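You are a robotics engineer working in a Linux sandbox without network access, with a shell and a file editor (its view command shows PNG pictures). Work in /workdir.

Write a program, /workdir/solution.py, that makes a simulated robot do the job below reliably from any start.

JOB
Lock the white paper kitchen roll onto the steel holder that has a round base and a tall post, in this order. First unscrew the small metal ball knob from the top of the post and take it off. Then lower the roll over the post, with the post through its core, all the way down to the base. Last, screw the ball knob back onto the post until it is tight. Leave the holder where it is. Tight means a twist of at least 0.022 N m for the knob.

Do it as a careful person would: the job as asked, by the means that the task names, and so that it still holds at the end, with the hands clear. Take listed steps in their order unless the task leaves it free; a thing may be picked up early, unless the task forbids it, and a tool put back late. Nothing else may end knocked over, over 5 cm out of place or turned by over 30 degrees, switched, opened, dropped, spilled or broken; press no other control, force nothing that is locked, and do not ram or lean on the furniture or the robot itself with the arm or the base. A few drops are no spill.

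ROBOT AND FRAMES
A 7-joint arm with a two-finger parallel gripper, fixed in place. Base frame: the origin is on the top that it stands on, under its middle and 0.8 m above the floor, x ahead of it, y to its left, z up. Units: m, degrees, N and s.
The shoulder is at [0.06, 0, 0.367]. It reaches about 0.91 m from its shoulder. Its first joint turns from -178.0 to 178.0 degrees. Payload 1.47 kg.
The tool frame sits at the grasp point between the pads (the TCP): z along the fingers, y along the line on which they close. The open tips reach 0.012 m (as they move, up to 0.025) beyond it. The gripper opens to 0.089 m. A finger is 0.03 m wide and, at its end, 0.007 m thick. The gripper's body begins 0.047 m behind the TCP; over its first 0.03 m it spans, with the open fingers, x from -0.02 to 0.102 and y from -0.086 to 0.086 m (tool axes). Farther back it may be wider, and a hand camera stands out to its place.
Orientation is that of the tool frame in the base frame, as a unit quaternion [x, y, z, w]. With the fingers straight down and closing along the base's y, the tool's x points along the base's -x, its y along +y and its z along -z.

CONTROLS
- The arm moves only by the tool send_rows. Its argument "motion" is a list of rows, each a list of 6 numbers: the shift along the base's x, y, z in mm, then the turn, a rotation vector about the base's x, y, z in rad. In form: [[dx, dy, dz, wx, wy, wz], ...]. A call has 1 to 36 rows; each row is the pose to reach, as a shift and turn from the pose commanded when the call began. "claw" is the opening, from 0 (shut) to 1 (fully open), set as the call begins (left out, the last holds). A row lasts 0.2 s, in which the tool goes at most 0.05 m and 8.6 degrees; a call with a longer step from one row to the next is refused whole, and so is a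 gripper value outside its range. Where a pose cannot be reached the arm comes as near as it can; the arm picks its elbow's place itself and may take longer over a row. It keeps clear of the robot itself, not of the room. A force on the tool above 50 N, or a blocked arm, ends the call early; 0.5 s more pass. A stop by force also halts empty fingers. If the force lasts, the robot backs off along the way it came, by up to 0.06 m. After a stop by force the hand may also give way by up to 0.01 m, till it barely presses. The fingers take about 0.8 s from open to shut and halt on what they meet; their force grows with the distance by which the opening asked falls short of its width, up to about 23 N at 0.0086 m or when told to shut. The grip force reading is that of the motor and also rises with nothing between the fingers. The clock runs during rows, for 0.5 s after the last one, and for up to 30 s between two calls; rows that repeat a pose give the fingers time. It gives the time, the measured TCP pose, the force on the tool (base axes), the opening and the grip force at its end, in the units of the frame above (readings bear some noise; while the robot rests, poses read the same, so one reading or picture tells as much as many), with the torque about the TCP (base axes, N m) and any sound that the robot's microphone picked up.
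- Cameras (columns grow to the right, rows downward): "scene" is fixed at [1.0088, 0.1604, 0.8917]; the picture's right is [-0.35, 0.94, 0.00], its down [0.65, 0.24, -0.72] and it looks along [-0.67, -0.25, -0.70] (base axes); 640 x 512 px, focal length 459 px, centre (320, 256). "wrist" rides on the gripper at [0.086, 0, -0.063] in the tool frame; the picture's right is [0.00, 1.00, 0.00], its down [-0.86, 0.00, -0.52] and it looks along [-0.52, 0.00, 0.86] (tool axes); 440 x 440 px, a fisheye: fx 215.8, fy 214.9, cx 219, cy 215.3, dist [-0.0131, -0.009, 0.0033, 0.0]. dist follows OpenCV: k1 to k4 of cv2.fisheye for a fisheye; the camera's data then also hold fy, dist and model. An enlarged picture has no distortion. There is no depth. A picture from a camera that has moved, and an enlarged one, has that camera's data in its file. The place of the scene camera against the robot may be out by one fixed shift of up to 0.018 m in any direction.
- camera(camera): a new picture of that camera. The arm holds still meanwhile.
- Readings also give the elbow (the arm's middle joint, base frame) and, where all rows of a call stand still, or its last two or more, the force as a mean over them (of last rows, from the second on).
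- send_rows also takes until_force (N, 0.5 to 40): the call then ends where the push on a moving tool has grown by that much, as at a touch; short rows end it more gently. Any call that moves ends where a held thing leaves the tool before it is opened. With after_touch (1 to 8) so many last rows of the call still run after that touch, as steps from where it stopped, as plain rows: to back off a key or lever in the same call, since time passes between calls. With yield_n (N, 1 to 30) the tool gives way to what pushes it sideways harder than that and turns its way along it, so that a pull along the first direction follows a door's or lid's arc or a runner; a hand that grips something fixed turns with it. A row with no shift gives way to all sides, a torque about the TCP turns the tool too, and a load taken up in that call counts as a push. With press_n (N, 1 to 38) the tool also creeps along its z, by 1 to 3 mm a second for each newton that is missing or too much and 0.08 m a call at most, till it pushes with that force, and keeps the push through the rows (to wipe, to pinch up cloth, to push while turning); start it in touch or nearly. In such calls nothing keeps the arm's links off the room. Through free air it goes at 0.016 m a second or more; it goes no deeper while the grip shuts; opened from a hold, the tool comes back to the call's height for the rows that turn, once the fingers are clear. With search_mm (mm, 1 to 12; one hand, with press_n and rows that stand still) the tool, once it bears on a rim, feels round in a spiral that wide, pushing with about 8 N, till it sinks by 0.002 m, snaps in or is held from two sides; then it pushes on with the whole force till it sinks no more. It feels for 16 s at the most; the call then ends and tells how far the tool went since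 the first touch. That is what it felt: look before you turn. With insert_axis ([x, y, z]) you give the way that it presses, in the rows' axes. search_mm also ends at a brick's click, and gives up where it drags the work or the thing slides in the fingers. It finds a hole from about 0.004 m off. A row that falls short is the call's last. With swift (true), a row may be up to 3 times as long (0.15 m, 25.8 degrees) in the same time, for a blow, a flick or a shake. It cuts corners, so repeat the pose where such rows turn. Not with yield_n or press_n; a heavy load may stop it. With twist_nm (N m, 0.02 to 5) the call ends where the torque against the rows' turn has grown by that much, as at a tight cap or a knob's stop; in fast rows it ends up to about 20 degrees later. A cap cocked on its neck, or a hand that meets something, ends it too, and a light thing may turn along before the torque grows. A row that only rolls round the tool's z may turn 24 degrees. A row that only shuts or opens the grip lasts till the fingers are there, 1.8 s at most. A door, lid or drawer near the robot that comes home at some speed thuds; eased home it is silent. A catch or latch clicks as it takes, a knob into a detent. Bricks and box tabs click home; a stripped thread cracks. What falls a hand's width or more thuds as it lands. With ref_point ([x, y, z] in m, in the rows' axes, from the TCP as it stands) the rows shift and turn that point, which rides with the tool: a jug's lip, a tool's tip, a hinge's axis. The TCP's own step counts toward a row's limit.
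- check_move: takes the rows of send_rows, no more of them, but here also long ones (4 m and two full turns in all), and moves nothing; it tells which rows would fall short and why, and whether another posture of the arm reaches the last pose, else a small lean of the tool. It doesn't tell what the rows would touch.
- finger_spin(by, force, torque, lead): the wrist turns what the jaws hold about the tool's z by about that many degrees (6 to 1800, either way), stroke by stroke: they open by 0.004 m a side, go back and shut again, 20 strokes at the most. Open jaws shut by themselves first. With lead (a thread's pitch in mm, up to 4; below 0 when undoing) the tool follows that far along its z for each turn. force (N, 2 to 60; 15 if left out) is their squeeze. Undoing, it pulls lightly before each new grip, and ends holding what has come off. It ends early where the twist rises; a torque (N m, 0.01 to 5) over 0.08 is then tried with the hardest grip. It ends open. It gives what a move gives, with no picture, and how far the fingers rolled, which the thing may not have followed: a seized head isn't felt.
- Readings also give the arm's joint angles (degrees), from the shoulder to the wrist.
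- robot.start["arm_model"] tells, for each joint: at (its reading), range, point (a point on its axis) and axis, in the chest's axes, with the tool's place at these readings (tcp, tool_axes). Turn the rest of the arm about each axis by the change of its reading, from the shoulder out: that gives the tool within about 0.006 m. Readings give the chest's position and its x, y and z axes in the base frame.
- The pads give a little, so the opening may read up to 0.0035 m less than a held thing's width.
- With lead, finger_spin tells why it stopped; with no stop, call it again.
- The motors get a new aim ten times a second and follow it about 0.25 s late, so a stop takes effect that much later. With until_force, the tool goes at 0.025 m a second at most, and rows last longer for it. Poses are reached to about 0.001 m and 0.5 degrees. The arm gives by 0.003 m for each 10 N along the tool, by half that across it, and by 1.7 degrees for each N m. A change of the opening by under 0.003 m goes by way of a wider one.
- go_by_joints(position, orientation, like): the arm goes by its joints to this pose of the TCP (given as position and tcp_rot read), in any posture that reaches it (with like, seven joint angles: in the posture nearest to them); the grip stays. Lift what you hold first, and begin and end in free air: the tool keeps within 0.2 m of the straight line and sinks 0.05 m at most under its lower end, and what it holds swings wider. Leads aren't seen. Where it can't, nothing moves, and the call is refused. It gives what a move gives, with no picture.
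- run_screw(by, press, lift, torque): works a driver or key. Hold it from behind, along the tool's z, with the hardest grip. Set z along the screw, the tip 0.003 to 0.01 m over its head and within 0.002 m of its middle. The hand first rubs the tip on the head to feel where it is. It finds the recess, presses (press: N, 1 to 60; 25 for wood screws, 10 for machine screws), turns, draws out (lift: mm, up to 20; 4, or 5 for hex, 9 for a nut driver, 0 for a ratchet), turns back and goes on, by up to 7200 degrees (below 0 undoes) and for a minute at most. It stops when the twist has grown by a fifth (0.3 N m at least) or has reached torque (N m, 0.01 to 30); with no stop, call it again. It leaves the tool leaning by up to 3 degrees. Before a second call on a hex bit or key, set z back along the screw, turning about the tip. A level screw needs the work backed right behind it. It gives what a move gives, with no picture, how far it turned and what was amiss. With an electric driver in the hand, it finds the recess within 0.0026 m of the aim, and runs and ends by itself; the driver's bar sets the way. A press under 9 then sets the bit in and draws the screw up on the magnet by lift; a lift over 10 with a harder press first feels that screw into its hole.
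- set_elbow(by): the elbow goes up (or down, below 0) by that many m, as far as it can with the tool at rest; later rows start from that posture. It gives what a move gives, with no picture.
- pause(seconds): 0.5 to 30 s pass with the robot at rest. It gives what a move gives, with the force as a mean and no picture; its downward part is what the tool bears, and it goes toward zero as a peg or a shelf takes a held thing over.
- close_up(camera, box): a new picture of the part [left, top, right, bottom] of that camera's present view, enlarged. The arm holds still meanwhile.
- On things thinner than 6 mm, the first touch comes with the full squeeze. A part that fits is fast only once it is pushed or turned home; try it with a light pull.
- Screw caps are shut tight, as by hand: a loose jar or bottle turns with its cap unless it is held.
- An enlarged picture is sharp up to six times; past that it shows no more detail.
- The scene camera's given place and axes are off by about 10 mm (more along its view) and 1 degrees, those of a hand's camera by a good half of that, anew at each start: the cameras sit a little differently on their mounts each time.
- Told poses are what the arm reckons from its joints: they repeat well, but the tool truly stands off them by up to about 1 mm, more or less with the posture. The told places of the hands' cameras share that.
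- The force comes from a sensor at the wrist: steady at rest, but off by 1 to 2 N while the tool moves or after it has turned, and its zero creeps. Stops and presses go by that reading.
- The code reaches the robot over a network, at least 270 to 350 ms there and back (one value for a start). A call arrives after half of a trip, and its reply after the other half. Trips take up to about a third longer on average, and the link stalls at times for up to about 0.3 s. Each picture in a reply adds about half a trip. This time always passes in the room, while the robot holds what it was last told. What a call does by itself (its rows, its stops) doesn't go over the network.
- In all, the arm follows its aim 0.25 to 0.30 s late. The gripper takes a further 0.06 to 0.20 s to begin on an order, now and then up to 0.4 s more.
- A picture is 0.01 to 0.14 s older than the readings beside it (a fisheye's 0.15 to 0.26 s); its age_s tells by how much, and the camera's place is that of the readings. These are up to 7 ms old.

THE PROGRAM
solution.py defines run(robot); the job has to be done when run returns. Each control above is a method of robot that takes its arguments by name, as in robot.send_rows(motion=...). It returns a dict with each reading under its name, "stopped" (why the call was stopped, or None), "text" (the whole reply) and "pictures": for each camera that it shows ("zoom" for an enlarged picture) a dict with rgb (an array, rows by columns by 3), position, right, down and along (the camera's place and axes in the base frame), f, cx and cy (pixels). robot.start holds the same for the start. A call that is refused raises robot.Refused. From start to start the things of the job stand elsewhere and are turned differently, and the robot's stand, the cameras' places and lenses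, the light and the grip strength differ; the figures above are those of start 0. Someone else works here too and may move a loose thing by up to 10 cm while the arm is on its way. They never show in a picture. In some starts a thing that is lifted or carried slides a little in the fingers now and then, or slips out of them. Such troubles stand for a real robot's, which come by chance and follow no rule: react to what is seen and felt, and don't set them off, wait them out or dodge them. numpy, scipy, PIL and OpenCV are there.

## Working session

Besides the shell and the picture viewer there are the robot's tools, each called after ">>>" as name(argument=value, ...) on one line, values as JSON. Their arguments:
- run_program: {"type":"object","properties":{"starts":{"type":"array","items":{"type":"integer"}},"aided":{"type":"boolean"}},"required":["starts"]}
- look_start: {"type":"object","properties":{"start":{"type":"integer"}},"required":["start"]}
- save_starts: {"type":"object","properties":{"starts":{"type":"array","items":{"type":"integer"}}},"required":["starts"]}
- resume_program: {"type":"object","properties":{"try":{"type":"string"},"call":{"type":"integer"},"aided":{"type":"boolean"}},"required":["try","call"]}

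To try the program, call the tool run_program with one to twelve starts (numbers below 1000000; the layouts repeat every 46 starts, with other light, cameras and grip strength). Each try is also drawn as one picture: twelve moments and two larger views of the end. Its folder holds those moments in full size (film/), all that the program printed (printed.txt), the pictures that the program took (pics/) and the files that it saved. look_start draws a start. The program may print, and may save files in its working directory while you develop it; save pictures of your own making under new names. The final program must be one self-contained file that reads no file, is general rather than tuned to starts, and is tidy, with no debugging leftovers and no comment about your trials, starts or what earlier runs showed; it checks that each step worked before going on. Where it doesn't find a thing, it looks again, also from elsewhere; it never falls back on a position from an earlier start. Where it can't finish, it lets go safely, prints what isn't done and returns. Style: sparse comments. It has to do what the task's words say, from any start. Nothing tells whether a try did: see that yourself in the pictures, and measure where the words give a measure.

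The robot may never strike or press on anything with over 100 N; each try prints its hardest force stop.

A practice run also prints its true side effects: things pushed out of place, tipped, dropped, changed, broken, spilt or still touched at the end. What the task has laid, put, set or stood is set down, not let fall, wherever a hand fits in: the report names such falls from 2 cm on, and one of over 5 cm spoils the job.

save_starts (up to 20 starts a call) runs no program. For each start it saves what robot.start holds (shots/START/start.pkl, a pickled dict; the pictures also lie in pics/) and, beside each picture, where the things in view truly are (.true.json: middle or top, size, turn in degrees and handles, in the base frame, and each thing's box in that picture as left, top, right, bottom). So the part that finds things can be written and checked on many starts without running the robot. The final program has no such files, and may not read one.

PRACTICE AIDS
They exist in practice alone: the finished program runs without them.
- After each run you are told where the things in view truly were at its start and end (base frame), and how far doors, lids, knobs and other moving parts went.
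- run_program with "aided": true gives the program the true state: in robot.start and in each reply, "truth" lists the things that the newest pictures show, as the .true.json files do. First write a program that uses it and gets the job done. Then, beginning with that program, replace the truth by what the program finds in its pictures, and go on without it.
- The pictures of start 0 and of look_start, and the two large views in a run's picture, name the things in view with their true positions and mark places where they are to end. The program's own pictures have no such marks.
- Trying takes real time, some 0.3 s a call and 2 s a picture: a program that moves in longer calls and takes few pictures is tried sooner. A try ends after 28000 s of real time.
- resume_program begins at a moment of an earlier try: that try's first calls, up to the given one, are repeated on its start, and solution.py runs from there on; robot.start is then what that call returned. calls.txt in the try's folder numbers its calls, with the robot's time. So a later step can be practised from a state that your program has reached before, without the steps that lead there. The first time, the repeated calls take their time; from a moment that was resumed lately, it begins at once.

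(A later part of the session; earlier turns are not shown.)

View /workdir/runs/003_start8/film.png

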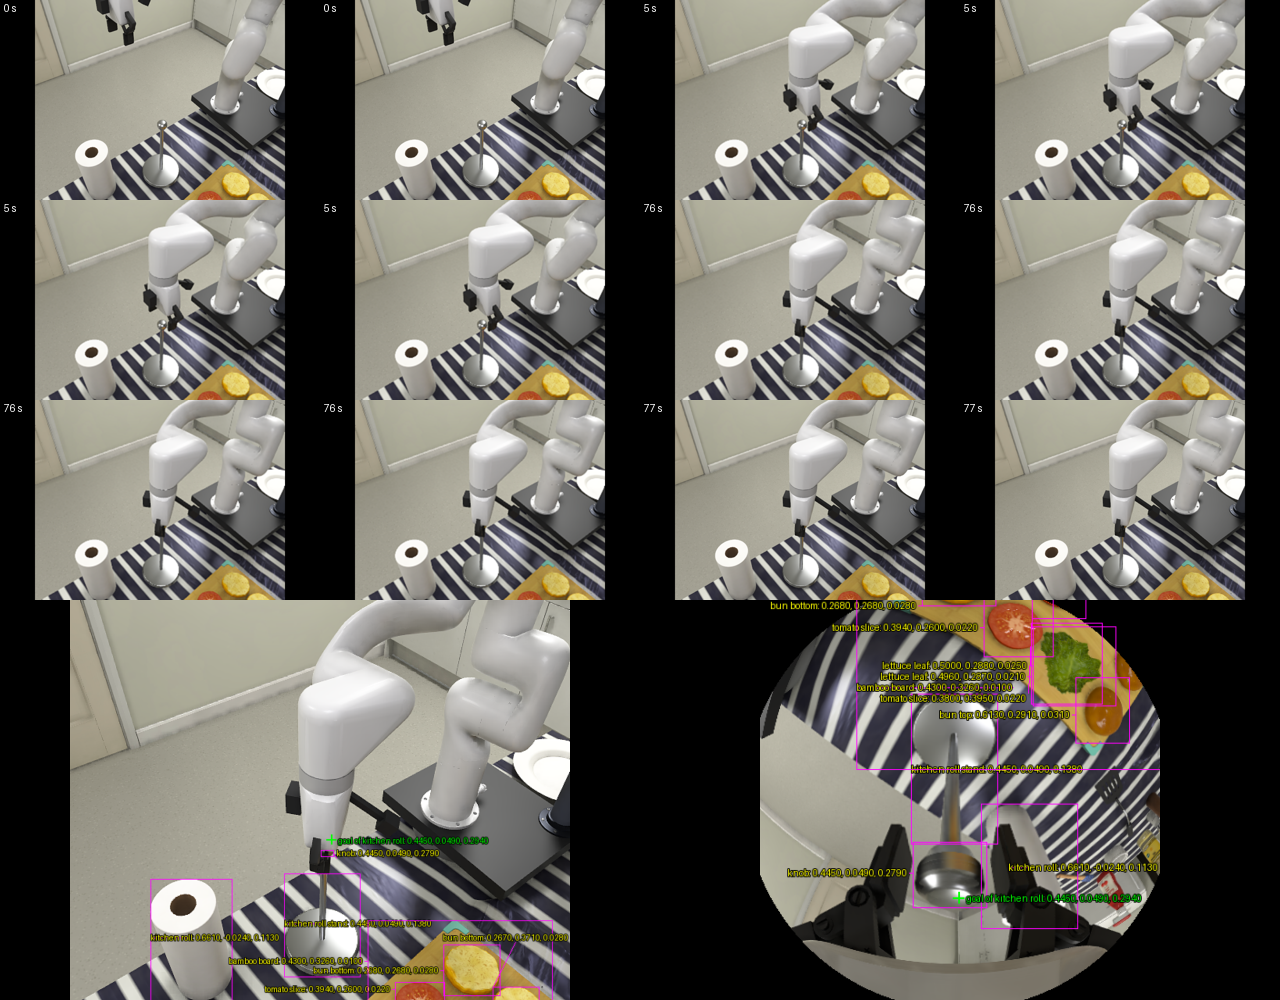

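```bash
cd /workdir; cat > mont.py <<'E'
import sys
from PIL import Image, ImageDraw
def mont(files,out,cols=3,cell=None):
    ims=[Image.open(f).convert('RGB') for f in files]
    if cell: ims=[i.resize((cell,int(i.height*cell/i.width)),Image.LANCZOS) for i in ims]
    w=max(i.width for i in ims); h=max(i.height for i in ims)
    M=Image.new('RGB',(w*min(cols,len(ims)),h*((len(ims)+cols-1)//cols)))
    for k,i in enumerate(ims):
        M.paste(i,(w*(k%cols),h*(k//cols))); ImageDraw.Draw(M).text((w*(k%cols)+3,h*(k//cols)+3),'/'.join(files[k].split('/')[-3::2]),fill=(255,0,0))
    M.save(out)
if __name__=='__main__':
    mont(sys.argv[4:],sys.argv[1],int(sys.argv[2]),int(sys.argv[3]) or None)
E
P=runs/003_start8/pics; python3 mont.py pics/a.png 3 0 $P/001_zoom.png $P/002_zoom.png $P/014_zoom.png $P/005_wrist.png $P/007_zoom.png $P/009_wrist.png $P/010_zoom.png  $P/015_zoom.png
```

```text
(no output)
```

View /workdir/pics/a.png

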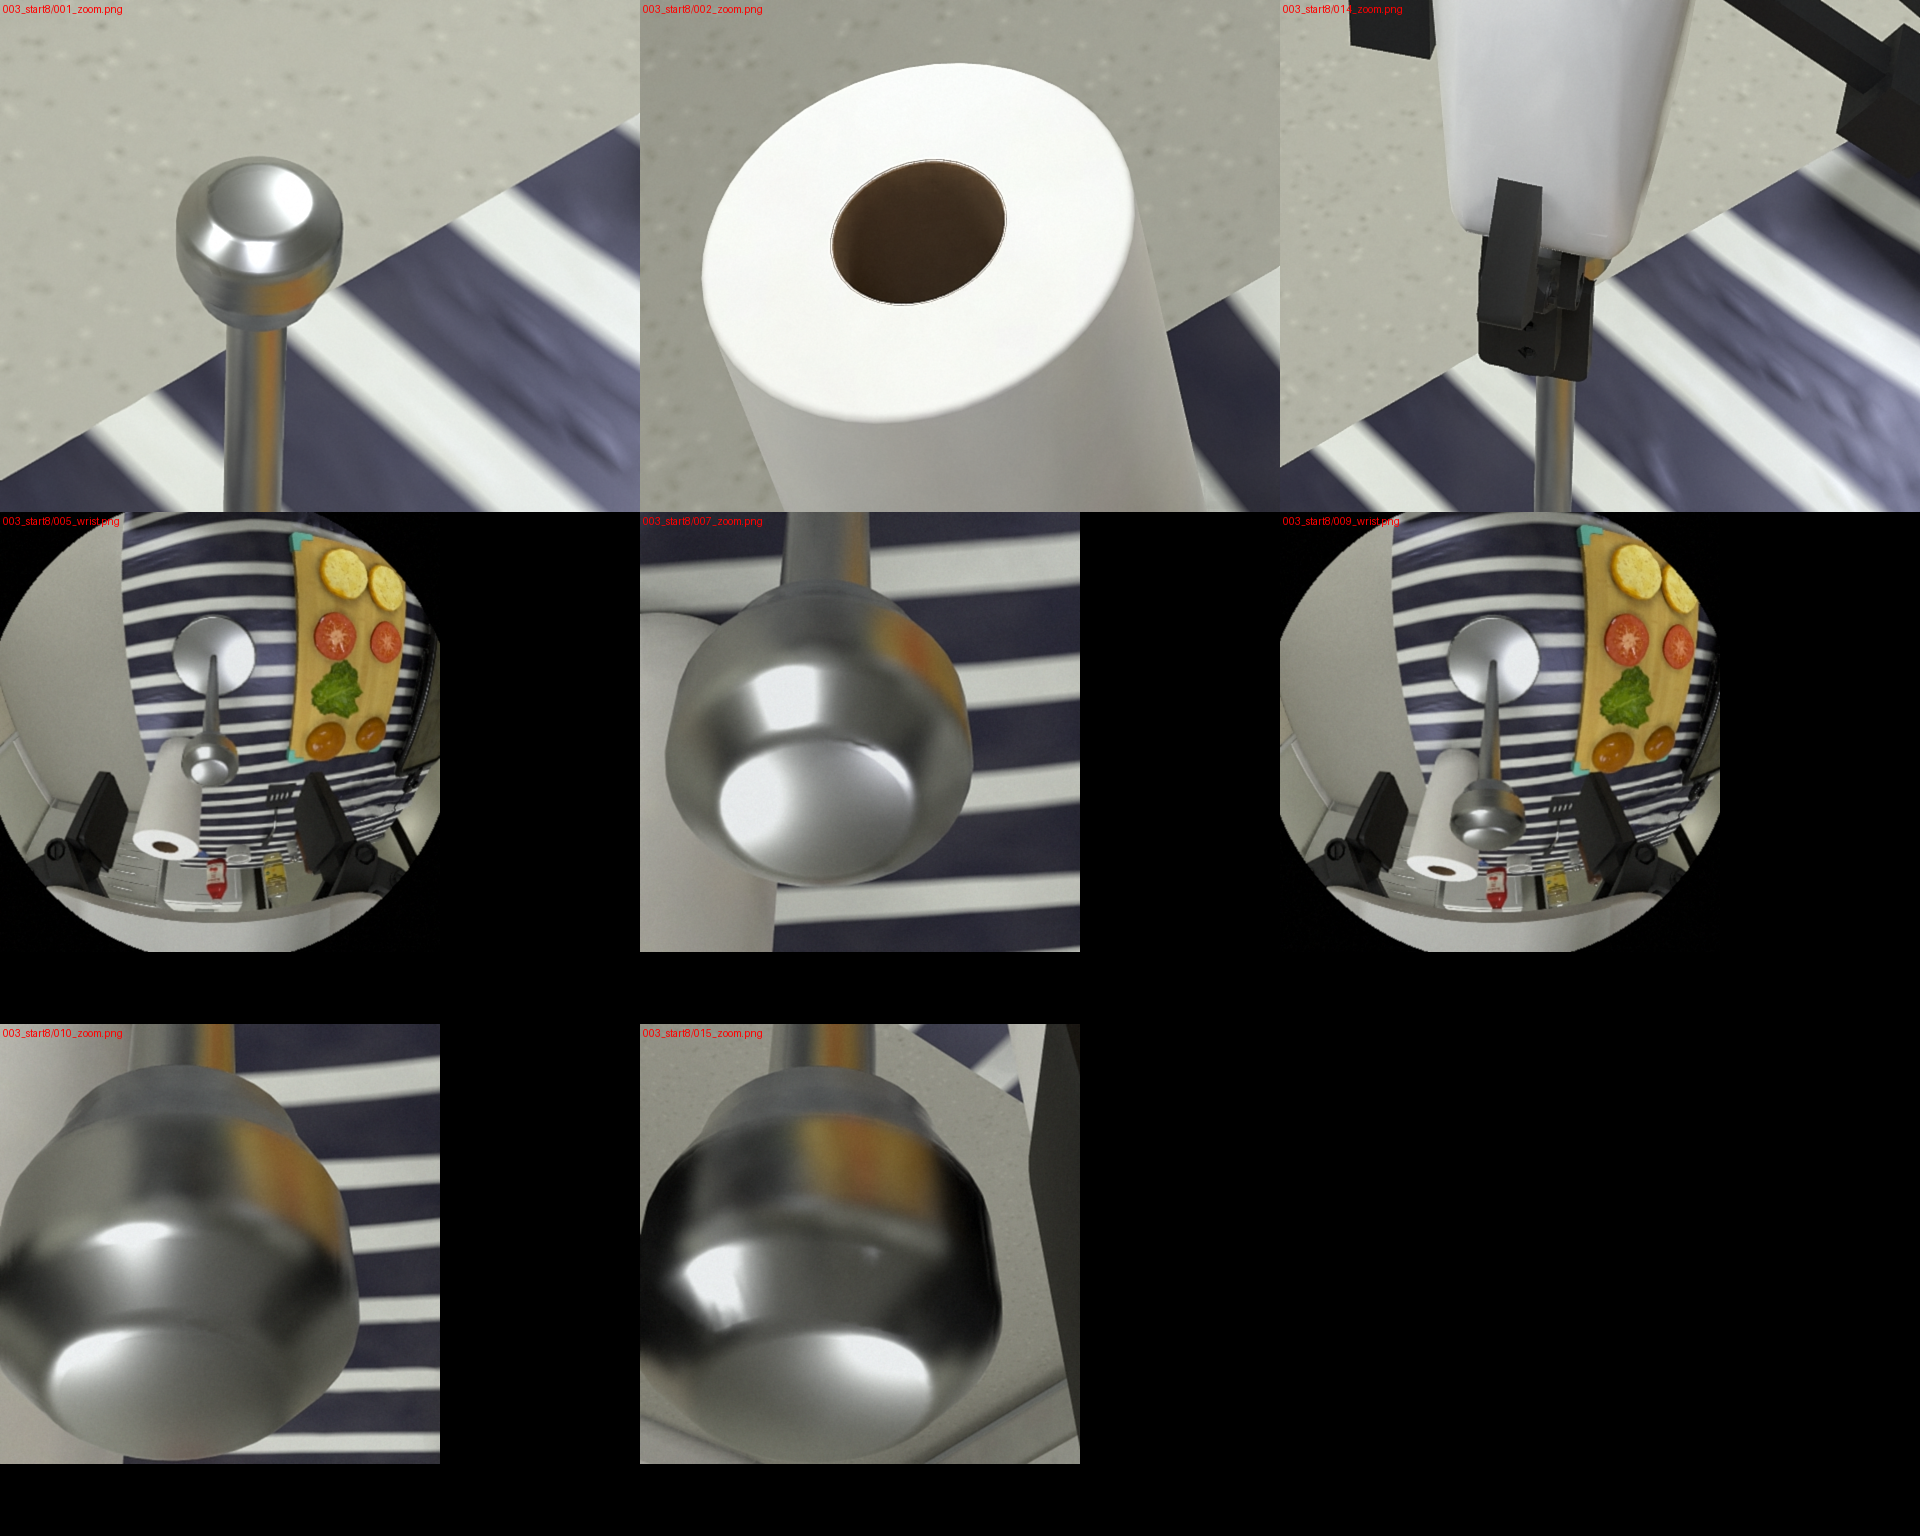

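```bash
cd /workdir; cat > dev.py <<'E'
import numpy as np, cv2, pickle, os, time
from scipy.spatial.transform import Rotation as Rot

def down(yaw):
    return Rot.from_euler('z', yaw, degrees=True) * Rot.from_quat([0,1,0,0])
def brief(o):
    t=o['text'].split('\n')
    print(' | '.join(l for l in t if not l.startswith(('chest','elbow'))), '| STOP',o['stopped'])
def tr(o):
    for t in o.get('truth',[]):
        if t['name'] in('knob','kitchen roll','kitchen roll stand'): print('   T',t['name'],t['centre'],t.get('yaw'),t.get('tilt'),t.get('foot_top_z'))
class A:
    def __init__(s, robot):
        s.r=robot
        o=robot.start if 'position' in robot.start else robot.pause(seconds=0.5)
        s.sync(o)
    def sync(s,o):
        s.p=np.array(o['position']); s.R=Rot.from_quat(o['tcp_rot'])
    def go(s,p,R=None,step=0.04,hold=1,**k):
        R=s.R if R is None else R
        d=np.array(p)-s.p; w=(R*s.R.inv()).as_rotvec()
        n=int(max(1,np.ceil(np.linalg.norm(d)/step),np.ceil(np.degrees(np.linalg.norm(w))/8)))
        rows=[list(d*1000*(i+1)/n)+list(w*(i+1)/n) for i in range(n)]
        o=s.r.send_rows(motion=rows+[rows[-1]]*hold,**k)
        s.p=np.array(p,float); s.R=R
        if o['stopped']: s.sync(o)
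        brief(o)
        return o
    def claw(s,c,n=6):
        o=s.r.send_rows(motion=[[0]*6]*n,claw=c); brief(o); return o
    def zoom(s,cam,P,h,c=None):
        c=c or s.r.camera(camera=cam)['pictures'][cam]
        u=proj(c,P)
        H,W=c['rgb'].shape[:2]
        u=np.clip(u,h,[W-h,H-h])
        o=s.r.close_up(camera=cam,box=[int(u[0]-h),int(u[1]-h),int(u[0]+h),int(u[1]+h)])
        tr(o)
        return c
def proj(c,P):
    d=np.array(P)-c['position']; x,y,z=d@c['right'],d@c['down'],d@c['along']
    if 'dist' in c and c.get('model')=='fisheye':
        r=np.hypot(x,y); t=np.arctan2(r,z); k=c['dist']; td=t*(1+k[0]*t**2+k[1]*t**4+k[2]*t**6)
        return np.array([c['cx']+c['f']*td*x/r,c['cy']+c['fy']*td*y/r])
    return np.array([c['cx']+c['f']*x/z,c['cy']+c['f']*y/z])
E
cat > solution.py <<'E'
import sys; sys.path.insert(0,'/workdir')
from dev import *
def run(robot):
    K=np.array([0.445,0.049,0.275])
    for i in range(4):
        o=robot.finger_spin(by=-1800,lead=-1.25)
        brief(o); tr(o)
        if o['opening']<0.036: break
    a=A(robot); a.sync(o)
    sc=a.zoom('scene',K,50)
    a.go(a.p+[0,0,0.03],step=0.01)
    a.zoom('scene',K,50,sc)
    a.zoom('wrist',K+[0,0,0.02],70)
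    a.go(a.p+[0,0,0.03],down(-30))
    a.go([0.55,-0.05,0.35])
    a.go([0.53,-0.06,0.35],down(-90))
    a.zoom('scene',K,40,sc)
E
```

```text
(no output)
```

>>> resume_program(try="003_start8", call=11, aided=true)

```text
start 8: the program ran to its end; ended at 193 s after 12 calls; force stops 0; side effects: roll stand/cap is still touched; picture: runs/004_start8/film.png
truly, at the start (base frame, m): kitchen roll stand middle [0.445, 0.049, 0.138], turned 171.0 degrees; kitchen roll middle [0.661, -0.024, 0.113], turned 60.0 degrees; knob middle [0.445, 0.049, 0.275], turned 171.0 degrees
truly, at the end (base frame, m): kitchen roll stand middle [0.445, 0.05, 0.138], turned 172.0 degrees; kitchen roll middle [0.661, -0.024, 0.113], turned 60.0 degrees; knob middle [0.53, -0.06, 0.35], turned -107.0 degrees
0.4] | ft_torque: [0.0, 0.06, -0.01] | opening: 0.0308 | gripper_force: 26.6 | joint angles: [19.8, -13.1, -12.0, 137.2, -3.2, 55.8, -160.8] | fingers rolled: -370.0 | strokes: 3 | stopped: it has come off its thread and is still held | STOP it has come off its thread and is still held
   T kitchen roll stand [0.445, 0.05, 0.138] 172.0 0 [0.0, 0.275]
   T kitchen roll [0.661, -0.024, 0.113] 60.0 0 [0.0, 0.225]
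   T knob [0.445, 0.049, 0.288] -27.0 1 [0.275, 0.301]
   T kitchen roll stand [0.445, 0.05, 0.138] 172.0 0 [0.0, 0.275]
   T kitchen roll [0.661, -0.024, 0.113] 60.0 0 [0.0, 0.225]
   T knob [0.445, 0.049, 0.288] -27.0 1 [0.275, 0.301]
t: 184.8 | position: [0.4451, 0.0492, 0.3186] | tcp_rot: [0.081, 0.997, 0.0, -0.002] | contact_force: [0.2, -0.1, -0.3] | ft_torque: [0.01, 0.02, -0.01] | opening: 0.0308 | gripper_force: 26.8 | joint angles: [19.8, -15.2, -11.7, 133.8, -3.4, 61.3, -160.6] | joints allow a turn about the tool's z of: [360.0, -20.0] | STOP None
   T kitchen roll stand [0.445, 0.05, 0.138] 172.0 0 [0.0, 0.275]
   T kitchen roll [0.661, -0.024, 0.113] 60.0 0 [0.0, 0.225]
   T knob [0.445, 0.049, 0.318] -27.0 1 [0.306, 0.331]
   T kitchen roll stand [0.445, 0.05, 0.138] 172.0 0 [0.0, 0.275]
   T kitchen roll [0.661, -0.024, 0.113] 60.0 0 [0.0, 0.225]
   T knob [0.445, 0.049, 0.318] -27.0 1 [0.306, 0.331]
t: 188.0 | position: [0.4446, 0.0492, 0.3484] | tcp_rot: [0.255, 0.967, 0.001, 0.0] | contact_force: [0.2, 0.0, -0.8] | ft_torque: [-0.01, 0.02, 0.0] | opening: 0.0308 | gripper_force: 27.3 | joint angles: [17.4, -16.8, -9.2, 130.4, -2.8, 66.1, -140.7] | joints allow a turn about the tool's z of: [360.0, -40.0] | STOP None
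t: 189.8 | position: [0.5497, -0.0502, 0.3504] | tcp_rot: [0.255, 0.967, 0.001, 0.0] | contact_force: [0.5, 0.1, -0.3] | ft_torque: [-0.02, 0.06, 0.0] | opening: 0.0308 | gripper_force: 26.8 | joint angles: [11.6, 3.6, -18.0, 109.1, 1.3, 67.5, -157.2] | joints allow a turn about the tool's z of: [330.0, -10.0] | STOP None
t: 192.5 | position: [0.5298, -0.0598, 0.3501] | tcp_rot: [0.704, 0.71, 0.001, 0.002] | contact_force: [0.2, 0.0, -0.9] | ft_torque: [-0.01, 0.02, 0.0] | opening: 0.0308 | gripper_force: 26.6 | joint angles: [11.3, -0.3, -18.5, 113.5, -0.1, 66.5, -97.6] | joints allow a turn about the tool's z of: [270.0, -70.0] | STOP None
   T kitchen roll stand [0.445, 0.05, 0.138] 172.0 0 [0.0, 0.275]
   T kitchen roll [0.661, -0.024, 0.113] 60.0 0 [0.0, 0.225]
   T knob [0.53, -0.06, 0.35] -107.0 1 [0.337, 0.363]
```

```bash
cd /workdir; cut -c1-520 runs/004_start8/printed.txt | head -12; ls runs/004_start8/pics; P=runs/004_start8/pics; python3 mont.py pics/a.png 2 0 $(ls $P/*zoom.png | tail -4)
```

```text
t: 150.9 | position: [0.4447, 0.0491, 0.282] | tcp_rot: [0.171, 0.985, 0.004, 0.0] | contact_force: [0.1, 0.1, -0.1] | mean force: [0.15, 0.05, -0.12] | ft_torque: [-0.03, 0.01, 0.0] | opening: 0.0468 | gripper_force: 0.0 | joint angles: [18.7, -12.9, -11.2, 138.1, -2.4, 54.3, -151.2] | fingers rolled: -930.0 | strokes: 6 | STOP None
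   T kitchen roll stand [0.445, 0.049, 0.138] 171.0 0 [0.0, 0.275]
   T kitchen roll [0.661, -0.024, 0.113] 60.0 0 [0.0, 0.225]
   T knob [0.445, 0.049, 0.282] -35.0 0 [0.269, 0.294]
t: 182.2 | position: [0.4451, 0.0492, 0.2877] | tcp_rot: [0.081, 0.997, 0.0, -0.002] | contact_force: [0.4, 0.0, -0.4] | ft_torque: [0.0, 0.06, -0.01] | opening: 0.0308 | gripper_force: 26.6 | joint angles: [19.8, -13.1, -12.0, 137.2, -3.2, 55.8, -160.8] | fingers rolled: -370.0 | strokes: 3 | stopped: it has come off its thread and is still held | STOP it has come off its thread and is still held
   T kitchen roll stand [0.445, 0.05, 0.138] 172.0 0 [0.0, 0.275]
   T kitchen roll [0.661, -0.024, 0.113] 60.0 0 [0.0, 0.225]
   T knob [0.445, 0.049, 0.288] -27.0 1 [0.275, 0.301]
   T kitchen roll stand [0.445, 0.05, 0.138] 172.0 0 [0.0, 0.275]
   T kitchen roll [0.661, -0.024, 0.113] 60.0 0 [0.0, 0.225]
   T knob [0.445, 0.049, 0.288] -27.0 1 [0.275, 0.301]
t: 184.8 | position: [0.4451, 0.0492, 0.3186] | tcp_rot: [0.081, 0.997, 0.0, -0.002] | contact_force: [0.2, -0.1, -0.3] | ft_torque: [0.01, 0.02, -0.01] | opening: 0.0308 | gripper_force: 26.8 | joint angles: [19.8, -15.2, -11.7, 133.8, -3.4, 61.3, -160.6] | joints allow a turn about the tool's z of: [360.0, -20.0] | STOP None
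019_scene.json
019_scene.png
020_zoom.json
020_zoom.png
022_zoom.json
022_zoom.png
023_wrist.json
023_wrist.png
024_zoom.json
024_zoom.png
029_zoom.json
029_zoom.png
```

View /workdir/pics/a.png

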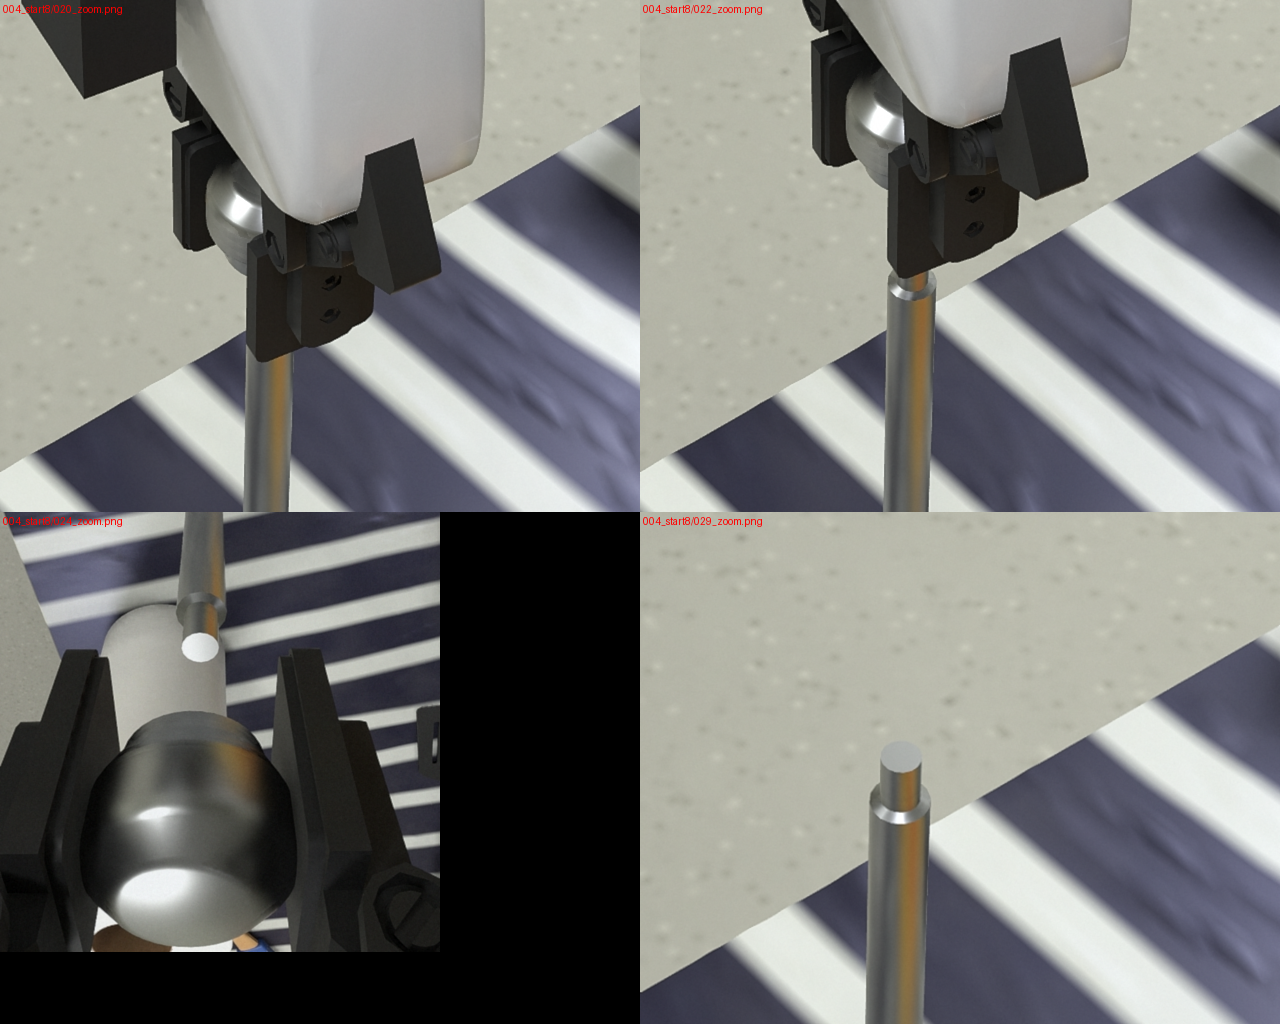

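```bash
cd /workdir; cat runs/004_start8/calls.txt | tail -4; cat > solution.py <<'E'
import sys; sys.path.insert(0,'/workdir')
from dev import *
def run(robot):
    K=np.array([0.445,0.05,0.275]); C=np.array([0.661,-0.024,0.225])
    a=A(robot)
    a.go([0.53,-0.06,0.04])
    o=a.go([0.53,-0.06,0.015],step=0.002,until_force=3); 
    a.claw(0.6)
    a.go(a.p+[0,0,0.06])
    a.zoom('wrist',[0.53,-0.06,0.012],45)
    a.go(a.p+[0,0,0.3])
    # tool y along base x; pinch the near wall
    d=0.022
    g=C+[-0.031,0,0.0244-d]
    a.go(g+[0,0,0.06],down(-90),claw=0.66)
    a.zoom('wrist',C,80)
    a.go(g,step=0.005,until_force=3)
    a.claw(0.0,8)
    sc=a.zoom('scene',C,60)
    a.go(g+[0,0,0.03],step=0.01,hold=3); 
    a.zoom('wrist',C,100)
    a.go(g+[-0.06,0,0.30],hold=3)
    t=K+[-0.031-0.008,0,0]; t[2]=a.p[2]
    a.go(t,hold=3)
    a.zoom('wrist',K,60)
    t[2]=0.30
    a.go(t,step=0.02,until_force=3)
    t[2]=0.23
    a.go(t,step=0.003,until_force=2.5,hold=0)
    a.zoom('wrist',K,100)
    a.zoom('scene',K,60,sc)
E
```

```text
20 188.0 s send_rows
21 189.8 s send_rows
22 192.5 s send_rows
23 192.8 s close_up
```

>>> resume_program(try="004_start8", call=22, aided=true)

```text
start 8: the program crashed; ended at 229 s after 23 calls; force stops 0; side effects: roll stand roll is still touched; picture: runs/005_start8/film.png
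truly, at the start (base frame, m): kitchen roll stand middle [0.445, 0.049, 0.138], turned 171.0 degrees; kitchen roll middle [0.661, -0.024, 0.113], turned 60.0 degrees; knob middle [0.445, 0.049, 0.275], turned 171.0 degrees
truly, at the end (base frame, m): kitchen roll stand middle [0.445, 0.05, 0.138], turned 172.0 degrees; kitchen roll middle [0.438, 0.049, 0.374], turned 60.0 degrees
t angles: [11.1, 23.8, -15.8, 98.1, 7.3, 59.5, -97.3] | joints allow a turn about the tool's z of: [300.0, -80.0] | STOP None
   T kitchen roll stand [0.445, 0.05, 0.138] 172.0 0 [0.0, 0.275]
   T kitchen roll [0.66, -0.024, 0.141] 60.0 1 [0.027, 0.255]
   T knob [0.533, -0.062, 0.013] -108.0 0 [0.0, 0.025]
t: 222.3 | position: [0.5693, -0.0245, 0.5272] | tcp_rot: [0.706, 0.708, -0.001, -0.002] | contact_force: [-0.2, -0.2, -1.4] | mean force: [-0.66, -0.14, -0.85] | ft_torque: [0.04, 0.02, 0.0] | opening: 0.03 | gripper_force: 22.0 | joint angles: [9.9, 11.6, -15.5, 69.8, 3.2, 99.3, -94.9] | joints allow a turn about the tool's z of: [270.0, -80.0] | STOP None
t: 224.8 | position: [0.4056, 0.0495, 0.5274] | tcp_rot: [0.706, 0.708, -0.001, -0.001] | contact_force: [-0.4, -0.1, -1.6] | mean force: [-0.66, 0.03, -1.6] | ft_torque: [0.02, -0.01, 0.0] | opening: 0.0296 | gripper_force: 26.2 | joint angles: [19.5, -21.8, -8.3, 105.0, -3.1, 96.6, -78.6] | joints allow a turn about the tool's z of: [270.0, -160.0] | STOP None
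   T kitchen roll stand [0.445, 0.05, 0.138] 172.0 0 [0.0, 0.275]
   T kitchen roll [0.438, 0.05, 0.407] 60.0 0 [0.294, 0.519]
t: 228.4 | position: [0.4058, 0.0493, 0.4951] | tcp_rot: [0.706, 0.708, 0.0, 0.0] | contact_force: [0.1, 0.1, -0.8] | ft_torque: [0.02, 0.04, 0.0] | opening: 0.0296 | gripper_force: 26.5 | joint angles: [19.4, -23.5, -8.3, 111.9, -3.3, 91.4, -78.5] | joints allow a turn about the tool's z of: [330.0, -170.0] | stopped in row 3: the force on the tool changed by as much as was asked; the commanded pose now lies on the row's line, as far along as the tool got | STOP stopped in row 3: the force on the tool changed by as much as was asked; the commanded pose now lies on the row's line, as far along as the tool got
Traceback (most recent call last):
  File "solution.py", line 29, in run
    a.go(t,step=0.003,until_force=2.5,hold=0)
    ~~~~^^^^^^^^^^^^^^^^^^^^^^^^^^^^^^^^^^^^^
  File "/workdir/dev.py", line 24, in go
    o=s.r.send_rows(motion=rows+[rows[-1]]*hold,**k)
Refused: the rows must be a list of 1 to 36 entries
```

```bash
cd /workdir; sed -e 's/| joints allow[^|]*//' -e 's/| joint angles[^|]*//' runs/005_start8/printed.txt | cut -c1-330 | head -24; cat runs/005_start8/calls.txt | tail -24 | tr '\n' ';';  P=runs/005_start8/pics; python3 mont.py pics/a.png 3 0 $(ls $P/*zoom.png | tail -5) $(ls $P/*wrist.png | tail -1)
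```

```text
t: 195.2 | position: [0.5299, -0.0604, 0.0401] | tcp_rot: [0.707, 0.707, 0.002, 0.002] | contact_force: [0.4, 0.3, -0.5] | ft_torque: [-0.06, 0.04, 0.0] | opening: 0.0308 | gripper_force: 27.8 | STOP None
t: 197.9 | position: [0.5304, -0.0599, 0.0254] | tcp_rot: [0.707, 0.707, 0.001, 0.001] | contact_force: [0.5, -0.6, -0.1] | ft_torque: [0.06, 0.07, 0.01] | opening: 0.0308 | gripper_force: 26.8 | stopped in row 10: the force on the tool changed by as much as was asked; the commanded pose now lies on the row's line, as far along 
t: 200.4 | position: [0.5303, -0.0598, 0.0254] | tcp_rot: [0.706, 0.708, 0.002, 0.002] | contact_force: [0.5, -0.5, -0.2] | mean force: [0.37, -0.51, -0.09] | ft_torque: [0.08, 0.08, 0.0] | opening: 0.0536 | gripper_force: 0.1 | STOP None
t: 201.9 | position: [0.5298, -0.0602, 0.0852] | tcp_rot: [0.706, 0.708, 0.002, 0.002] | contact_force: [0.3, -0.5, -0.1] | ft_torque: [0.08, 0.05, 0.0] | opening: 0.0536 | gripper_force: 0.0 | STOP None
   T kitchen roll stand [0.445, 0.05, 0.138] 172.0 0 [0.0, 0.275]
   T kitchen roll [0.661, -0.024, 0.113] 60.0 0 [0.0, 0.225]
   T knob [0.533, -0.062, 0.013] -108.0 0 [0.0, 0.025]
t: 205.7 | position: [0.5298, -0.0607, 0.3861] | tcp_rot: [0.707, 0.707, 0.002, 0.002] | contact_force: [0.2, 0.0, -0.1] | ft_torque: [0.01, 0.03, 0.01] | opening: 0.0536 | gripper_force: 0.0 | STOP None
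t: 207.5 | position: [0.6293, -0.0243, 0.2866] | tcp_rot: [0.706, 0.708, -0.001, -0.001] | contact_force: [0.6, -0.3, 0.0] | ft_torque: [0.04, 0.1, 0.0] | opening: 0.0588 | gripper_force: 0.1 | STOP None
   T kitchen roll stand [0.445, 0.05, 0.138] 172.0 0 [0.0, 0.275]
   T kitchen roll [0.661, -0.024, 0.113] 60.0 0 [0.0, 0.225]
   T knob [0.533, -0.062, 0.013] -108.0 0 [0.0, 0.025]
t: 212.0 | position: [0.6296, -0.024, 0.2271] | tcp_rot: [0.706, 0.708, -0.001, -0.001] | contact_force: [-0.3, 0.0, 0.1] | ft_torque: [0.01, -0.04, 0.01] | opening: 0.0588 | gripper_force: 0.2 | STOP None
t: 214.8 | position: [0.6292, -0.0241, 0.2276] | tcp_rot: [0.706, 0.708, -0.001, -0.002] | contact_force: [-0.9, -0.3, 0.4] | mean force: [-0.54, -0.16, 0.45] | ft_torque: [0.03, -0.02, 0.0] | opening: 0.03 | gripper_force: 23.1 | STOP None
   T kitchen roll stand [0.445, 0.05, 0.138] 172.0 0 [0.0, 0.275]
   T kitchen roll [0.661, -0.024, 0.113] 60.0 0 [0.0, 0.225]
   T knob [0.533, -0.062, 0.013] -108.0 0 [0.0, 0.025]
t: 218.5 | position: [0.6296, -0.0243, 0.2574] | tcp_rot: [0.707, 0.708, -0.003, -0.003] | contact_force: [-0.2, -0.2, -1.9] | mean force: [-0.19, -0.05, -1.63] | ft_torque: [0.03, 0.02, -0.01] | opening: 0.0304 | gripper_force: 23.3 | STOP None
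   T kitchen roll stand [0.445, 0.05, 0.138] 172.0 0 [0.0, 0.275]
   T kitchen roll [0.66, -0.024, 0.141] 60.0 1 [0.027, 0.255]
   T knob [0.533, -0.062, 0.013] -108.0 0 [0.0, 0.025]
t: 222.3 | position: [0.5693, -0.0245, 0.5272] | tcp_rot: [0.706, 0.708, -0.001, -0.002] | contact_force: [-0.2, -0.2, -1.4] | mean force: [-0.66, -0.14, -0.85] | ft_torque: [0.04, 0.02, 0.0] | opening: 0.03 | gripper_force: 22.0 | STOP None
t: 224.8 | position: [0.4056, 0.0495, 0.5274] | tcp_rot: [0.706, 0.708, -0.001, -0.001] | contact_force: [-0.4, -0.1, -1.6] | mean force: [-0.66, 0.03, -1.6] | ft_torque: [0.02, -0.01, 0.0] | opening: 0.0296 | gripper_force: 26.2 | STOP None
   T kitchen roll stand [0.445, 0.05, 0.138] 172.0 0 [0.0, 0.275]
21 189.8 s send_rows;22 192.5 s send_rows;23 195.2 s send_rows;24 197.9 s send_rows;25 200.4 s send_rows;26 201.9 s send_rows;27 202.2 s camera;28 202.8 s close_up;29 205.7 s send_rows;30 207.5 s send_rows;31 207.8 s camera;32 208.3 s close_up;33 212.0 s send_rows;34 214.8 s send_rows;35 215.2 s camera;36 215.7 s close_up;37 218.5 s send_rows;38 218.8 s camera;39 219.3 s close_up;40 222.3 s send_rows;41 224.8 s send_rows;42 225.2 s camera;43 225.7 s close_up;44 228.4 s send_rows;
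```

View /workdir/pics/a.png

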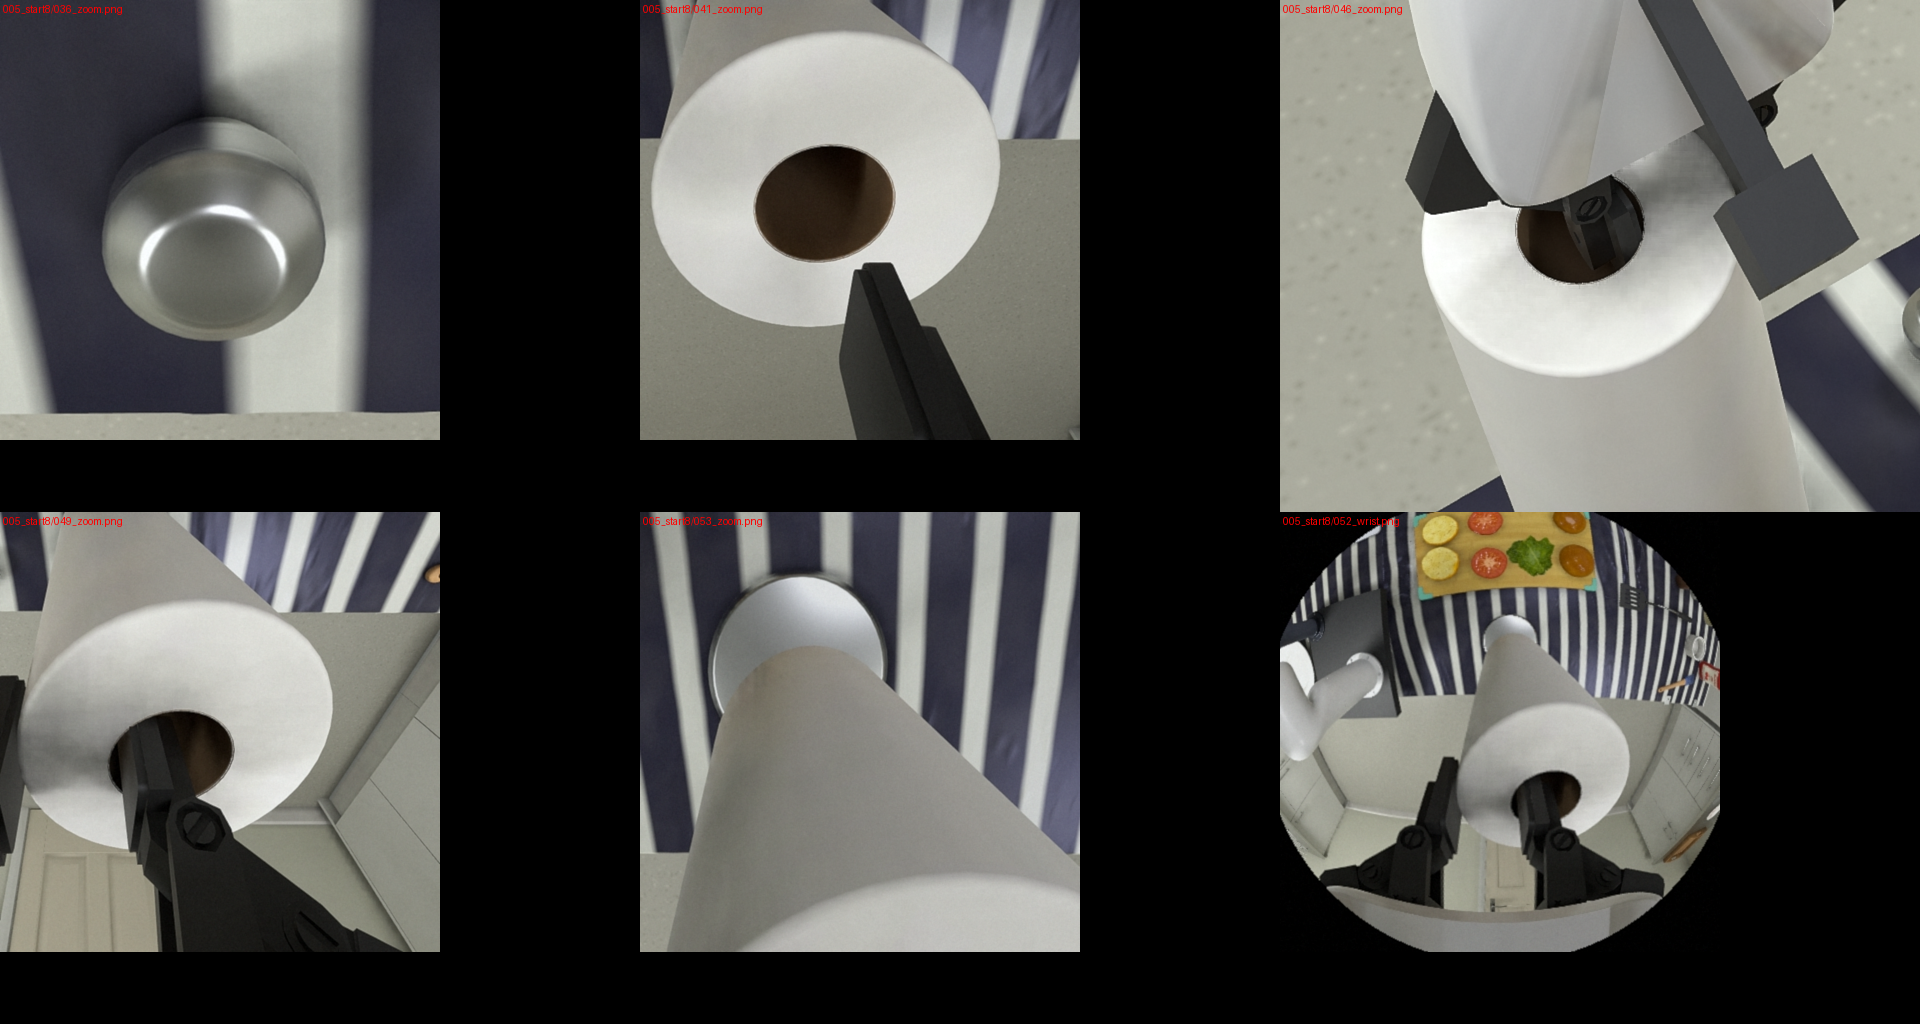

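```bash
cd /workdir; cat > solution.py <<'E'
import sys; sys.path.insert(0,'/workdir')
from dev import *
def run(robot):
    K=np.array([0.445,0.05,0.275]); C=np.array([0.661,-0.024,0.225])
    a=A(robot)
    t=a.p.copy()
    for i in range(4):
        t[2]=0.30
        o=a.go(t,step=0.02,until_force=4); tr(o)
        if not o['stopped']: break
    t[2]=0.23
    for i in range(2):
        o=a.go(t,step=0.003,until_force=4,hold=0); tr(o)
        o=robot.pause(seconds=0.5); brief(o)
    a.zoom('wrist',K,90)
    a.zoom('scene',K,60)
E
```

```text
(no output)
```

>>> resume_program(try="005_start8", call=44, aided=true)

```text
start 8: the program crashed; ended at 234 s after 5 calls; force stops 0; side effects: roll stand roll is still touched; picture: runs/006_start8/film.png
truly, at the start (base frame, m): kitchen roll stand middle [0.445, 0.049, 0.138], turned 171.0 degrees; kitchen roll middle [0.661, -0.024, 0.113], turned 60.0 degrees; knob middle [0.445, 0.049, 0.275], turned 171.0 degrees
truly, at the end (base frame, m): kitchen roll stand middle [0.445, 0.05, 0.138], turned 172.0 degrees; kitchen roll middle [0.437, 0.049, 0.375], turned 60.0 degrees
ine, as far along as the tool got | STOP stopped in row 1: the force on the tool changed by as much as was asked; the commanded pose now lies on the row's line, as far along as the tool got
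   T kitchen roll stand [0.445, 0.05, 0.138] 172.0 0 [0.0, 0.275]
   T kitchen roll [0.437, 0.049, 0.375] 60.0 0 [0.262, 0.487]
t: 232.0 | position: [0.4055, 0.0494, 0.4896] | tcp_rot: [0.706, 0.708, 0.0, -0.001] | contact_force: [-0.1, 0.0, 0.6] | ft_torque: [0.01, -0.03, 0.0] | opening: 0.0296 | gripper_force: 22.3 | joint angles: [19.5, -23.8, -8.5, 113.0, -3.3, 90.6, -78.4] | joints allow a turn about the tool's z of: [330.0, -170.0] | stopped in row 1: the force on the tool changed by as much as was asked; the commanded pose now lies on the row's line, as far along as the tool got | STOP stopped in row 1: the force on the tool changed by as much as was asked; the commanded pose now lies on the row's line, as far along as the tool got
   T kitchen roll stand [0.445, 0.05, 0.138] 172.0 0 [0.0, 0.275]
   T kitchen roll [0.437, 0.049, 0.375] 60.0 0 [0.262, 0.487]
t: 233.3 | position: [0.4054, 0.0494, 0.4897] | tcp_rot: [0.706, 0.708, -0.001, -0.002] | contact_force: [-0.4, -0.1, 0.6] | ft_torque: [0.0, 0.04, 0.0] | opening: 0.0296 | gripper_force: 21.3 | joint angles: [19.5, -23.7, -8.5, 113.0, -3.3, 90.7, -78.4] | joints allow a turn about the tool's z of: [330.0, -170.0] | stopped in row 1: the force on the tool changed by as much as was asked; the commanded pose now lies on the row's line, as far along as the tool got | STOP stopped in row 1: the force on the tool changed by as much as was asked; the commanded pose now lies on the row's line, as far along as the tool got
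   T kitchen roll stand [0.445, 0.05, 0.138] 172.0 0 [0.0, 0.275]
   T kitchen roll [0.437, 0.049, 0.375] 60.0 0 [0.262, 0.487]
Traceback (most recent call last):
  File "solution.py", line 13, in run
    o=a.go(t,step=0.003,until_force=4,hold=0); tr(o)
  File "/workdir/dev.py", line 24, in go
    o=s.r.send_rows(motion=rows+[rows[-1]]*hold,**k)
Refused: the rows must be a list of 1 to 36 entries
```

```bash
cd /workdir; cat > pr.sh <<'E'
sed -e 's/| joints allow[^|]*//' -e 's/| joint angles[^|]*//' -e 's/; the commanded pose now.*//' $1/printed.txt | cut -c1-${2:-330}
E
sh pr.sh runs/006_start8;  P=runs/006_start8/pics; python3 mont.py pics/a.png 3 0 $(ls $P/*zoom.png | tail -2)
```

```text
t: 229.4 | position: [0.4057, 0.0494, 0.4897] | tcp_rot: [0.706, 0.708, -0.001, -0.002] | contact_force: [-0.2, 0.0, 0.1] | ft_torque: [0.02, 0.01, 0.0] | opening: 0.0296 | gripper_force: 21.9 | stopped in row 1: the force on the tool changed by as much as was asked
   T kitchen roll stand [0.445, 0.05, 0.138] 172.0 0 [0.0, 0.275]
   T kitchen roll [0.437, 0.049, 0.375] 60.0 0 [0.262, 0.487]
t: 230.7 | position: [0.4056, 0.0494, 0.4896] | tcp_rot: [0.706, 0.708, -0.001, -0.002] | contact_force: [-0.1, 0.0, 0.4] | ft_torque: [0.0, 0.0, 0.0] | opening: 0.0296 | gripper_force: 21.7 | stopped in row 1: the force on the tool changed by as much as was asked
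   T kitchen roll stand [0.445, 0.05, 0.138] 172.0 0 [0.0, 0.275]
   T kitchen roll [0.437, 0.049, 0.375] 60.0 0 [0.262, 0.487]
t: 232.0 | position: [0.4055, 0.0494, 0.4896] | tcp_rot: [0.706, 0.708, 0.0, -0.001] | contact_force: [-0.1, 0.0, 0.6] | ft_torque: [0.01, -0.03, 0.0] | opening: 0.0296 | gripper_force: 22.3 | stopped in row 1: the force on the tool changed by as much as was asked
   T kitchen roll stand [0.445, 0.05, 0.138] 172.0 0 [0.0, 0.275]
   T kitchen roll [0.437, 0.049, 0.375] 60.0 0 [0.262, 0.487]
t: 233.3 | position: [0.4054, 0.0494, 0.4897] | tcp_rot: [0.706, 0.708, -0.001, -0.002] | contact_force: [-0.4, -0.1, 0.6] | ft_torque: [0.0, 0.04, 0.0] | opening: 0.0296 | gripper_force: 21.3 | stopped in row 1: the force on the tool changed by as much as was asked
   T kitchen roll stand [0.445, 0.05, 0.138] 172.0 0 [0.0, 0.275]
   T kitchen roll [0.437, 0.049, 0.375] 60.0 0 [0.262, 0.487]
Traceback (most recent call last):
  File "solution.py", line 13, in run
    o=a.go(t,step=0.003,until_force=4,hold=0); tr(o)
  File "/workdir/dev.py", line 24, in go
    o=s.r.send_rows(motion=rows+[rows[-1]]*hold,**k)
Refused: the rows must be a list of 1 to 36 entriesls: cannot access 'runs/006_start8/pics/*zoom.png': No such file or directory
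Traceback (most recent call last):
  File "/workdir/mont.py", line 12, in <module>
    mont(sys.argv[4:],sys.argv[1],int(sys.argv[2]),int(sys.argv[3]) or None)
    ~~~~^^^^^^^^^^^^^^^^^^^^^^^^^^^^^^^^^^^^^^^^^^^^^^^^^^^^^^^^^^^^^^^^^^^^
  File "/workdir/mont.py", line 6, in mont
    w=max(i.width for i in ims); h=max(i.height for i in ims)
ValueError: max() iterable argument is empty
```

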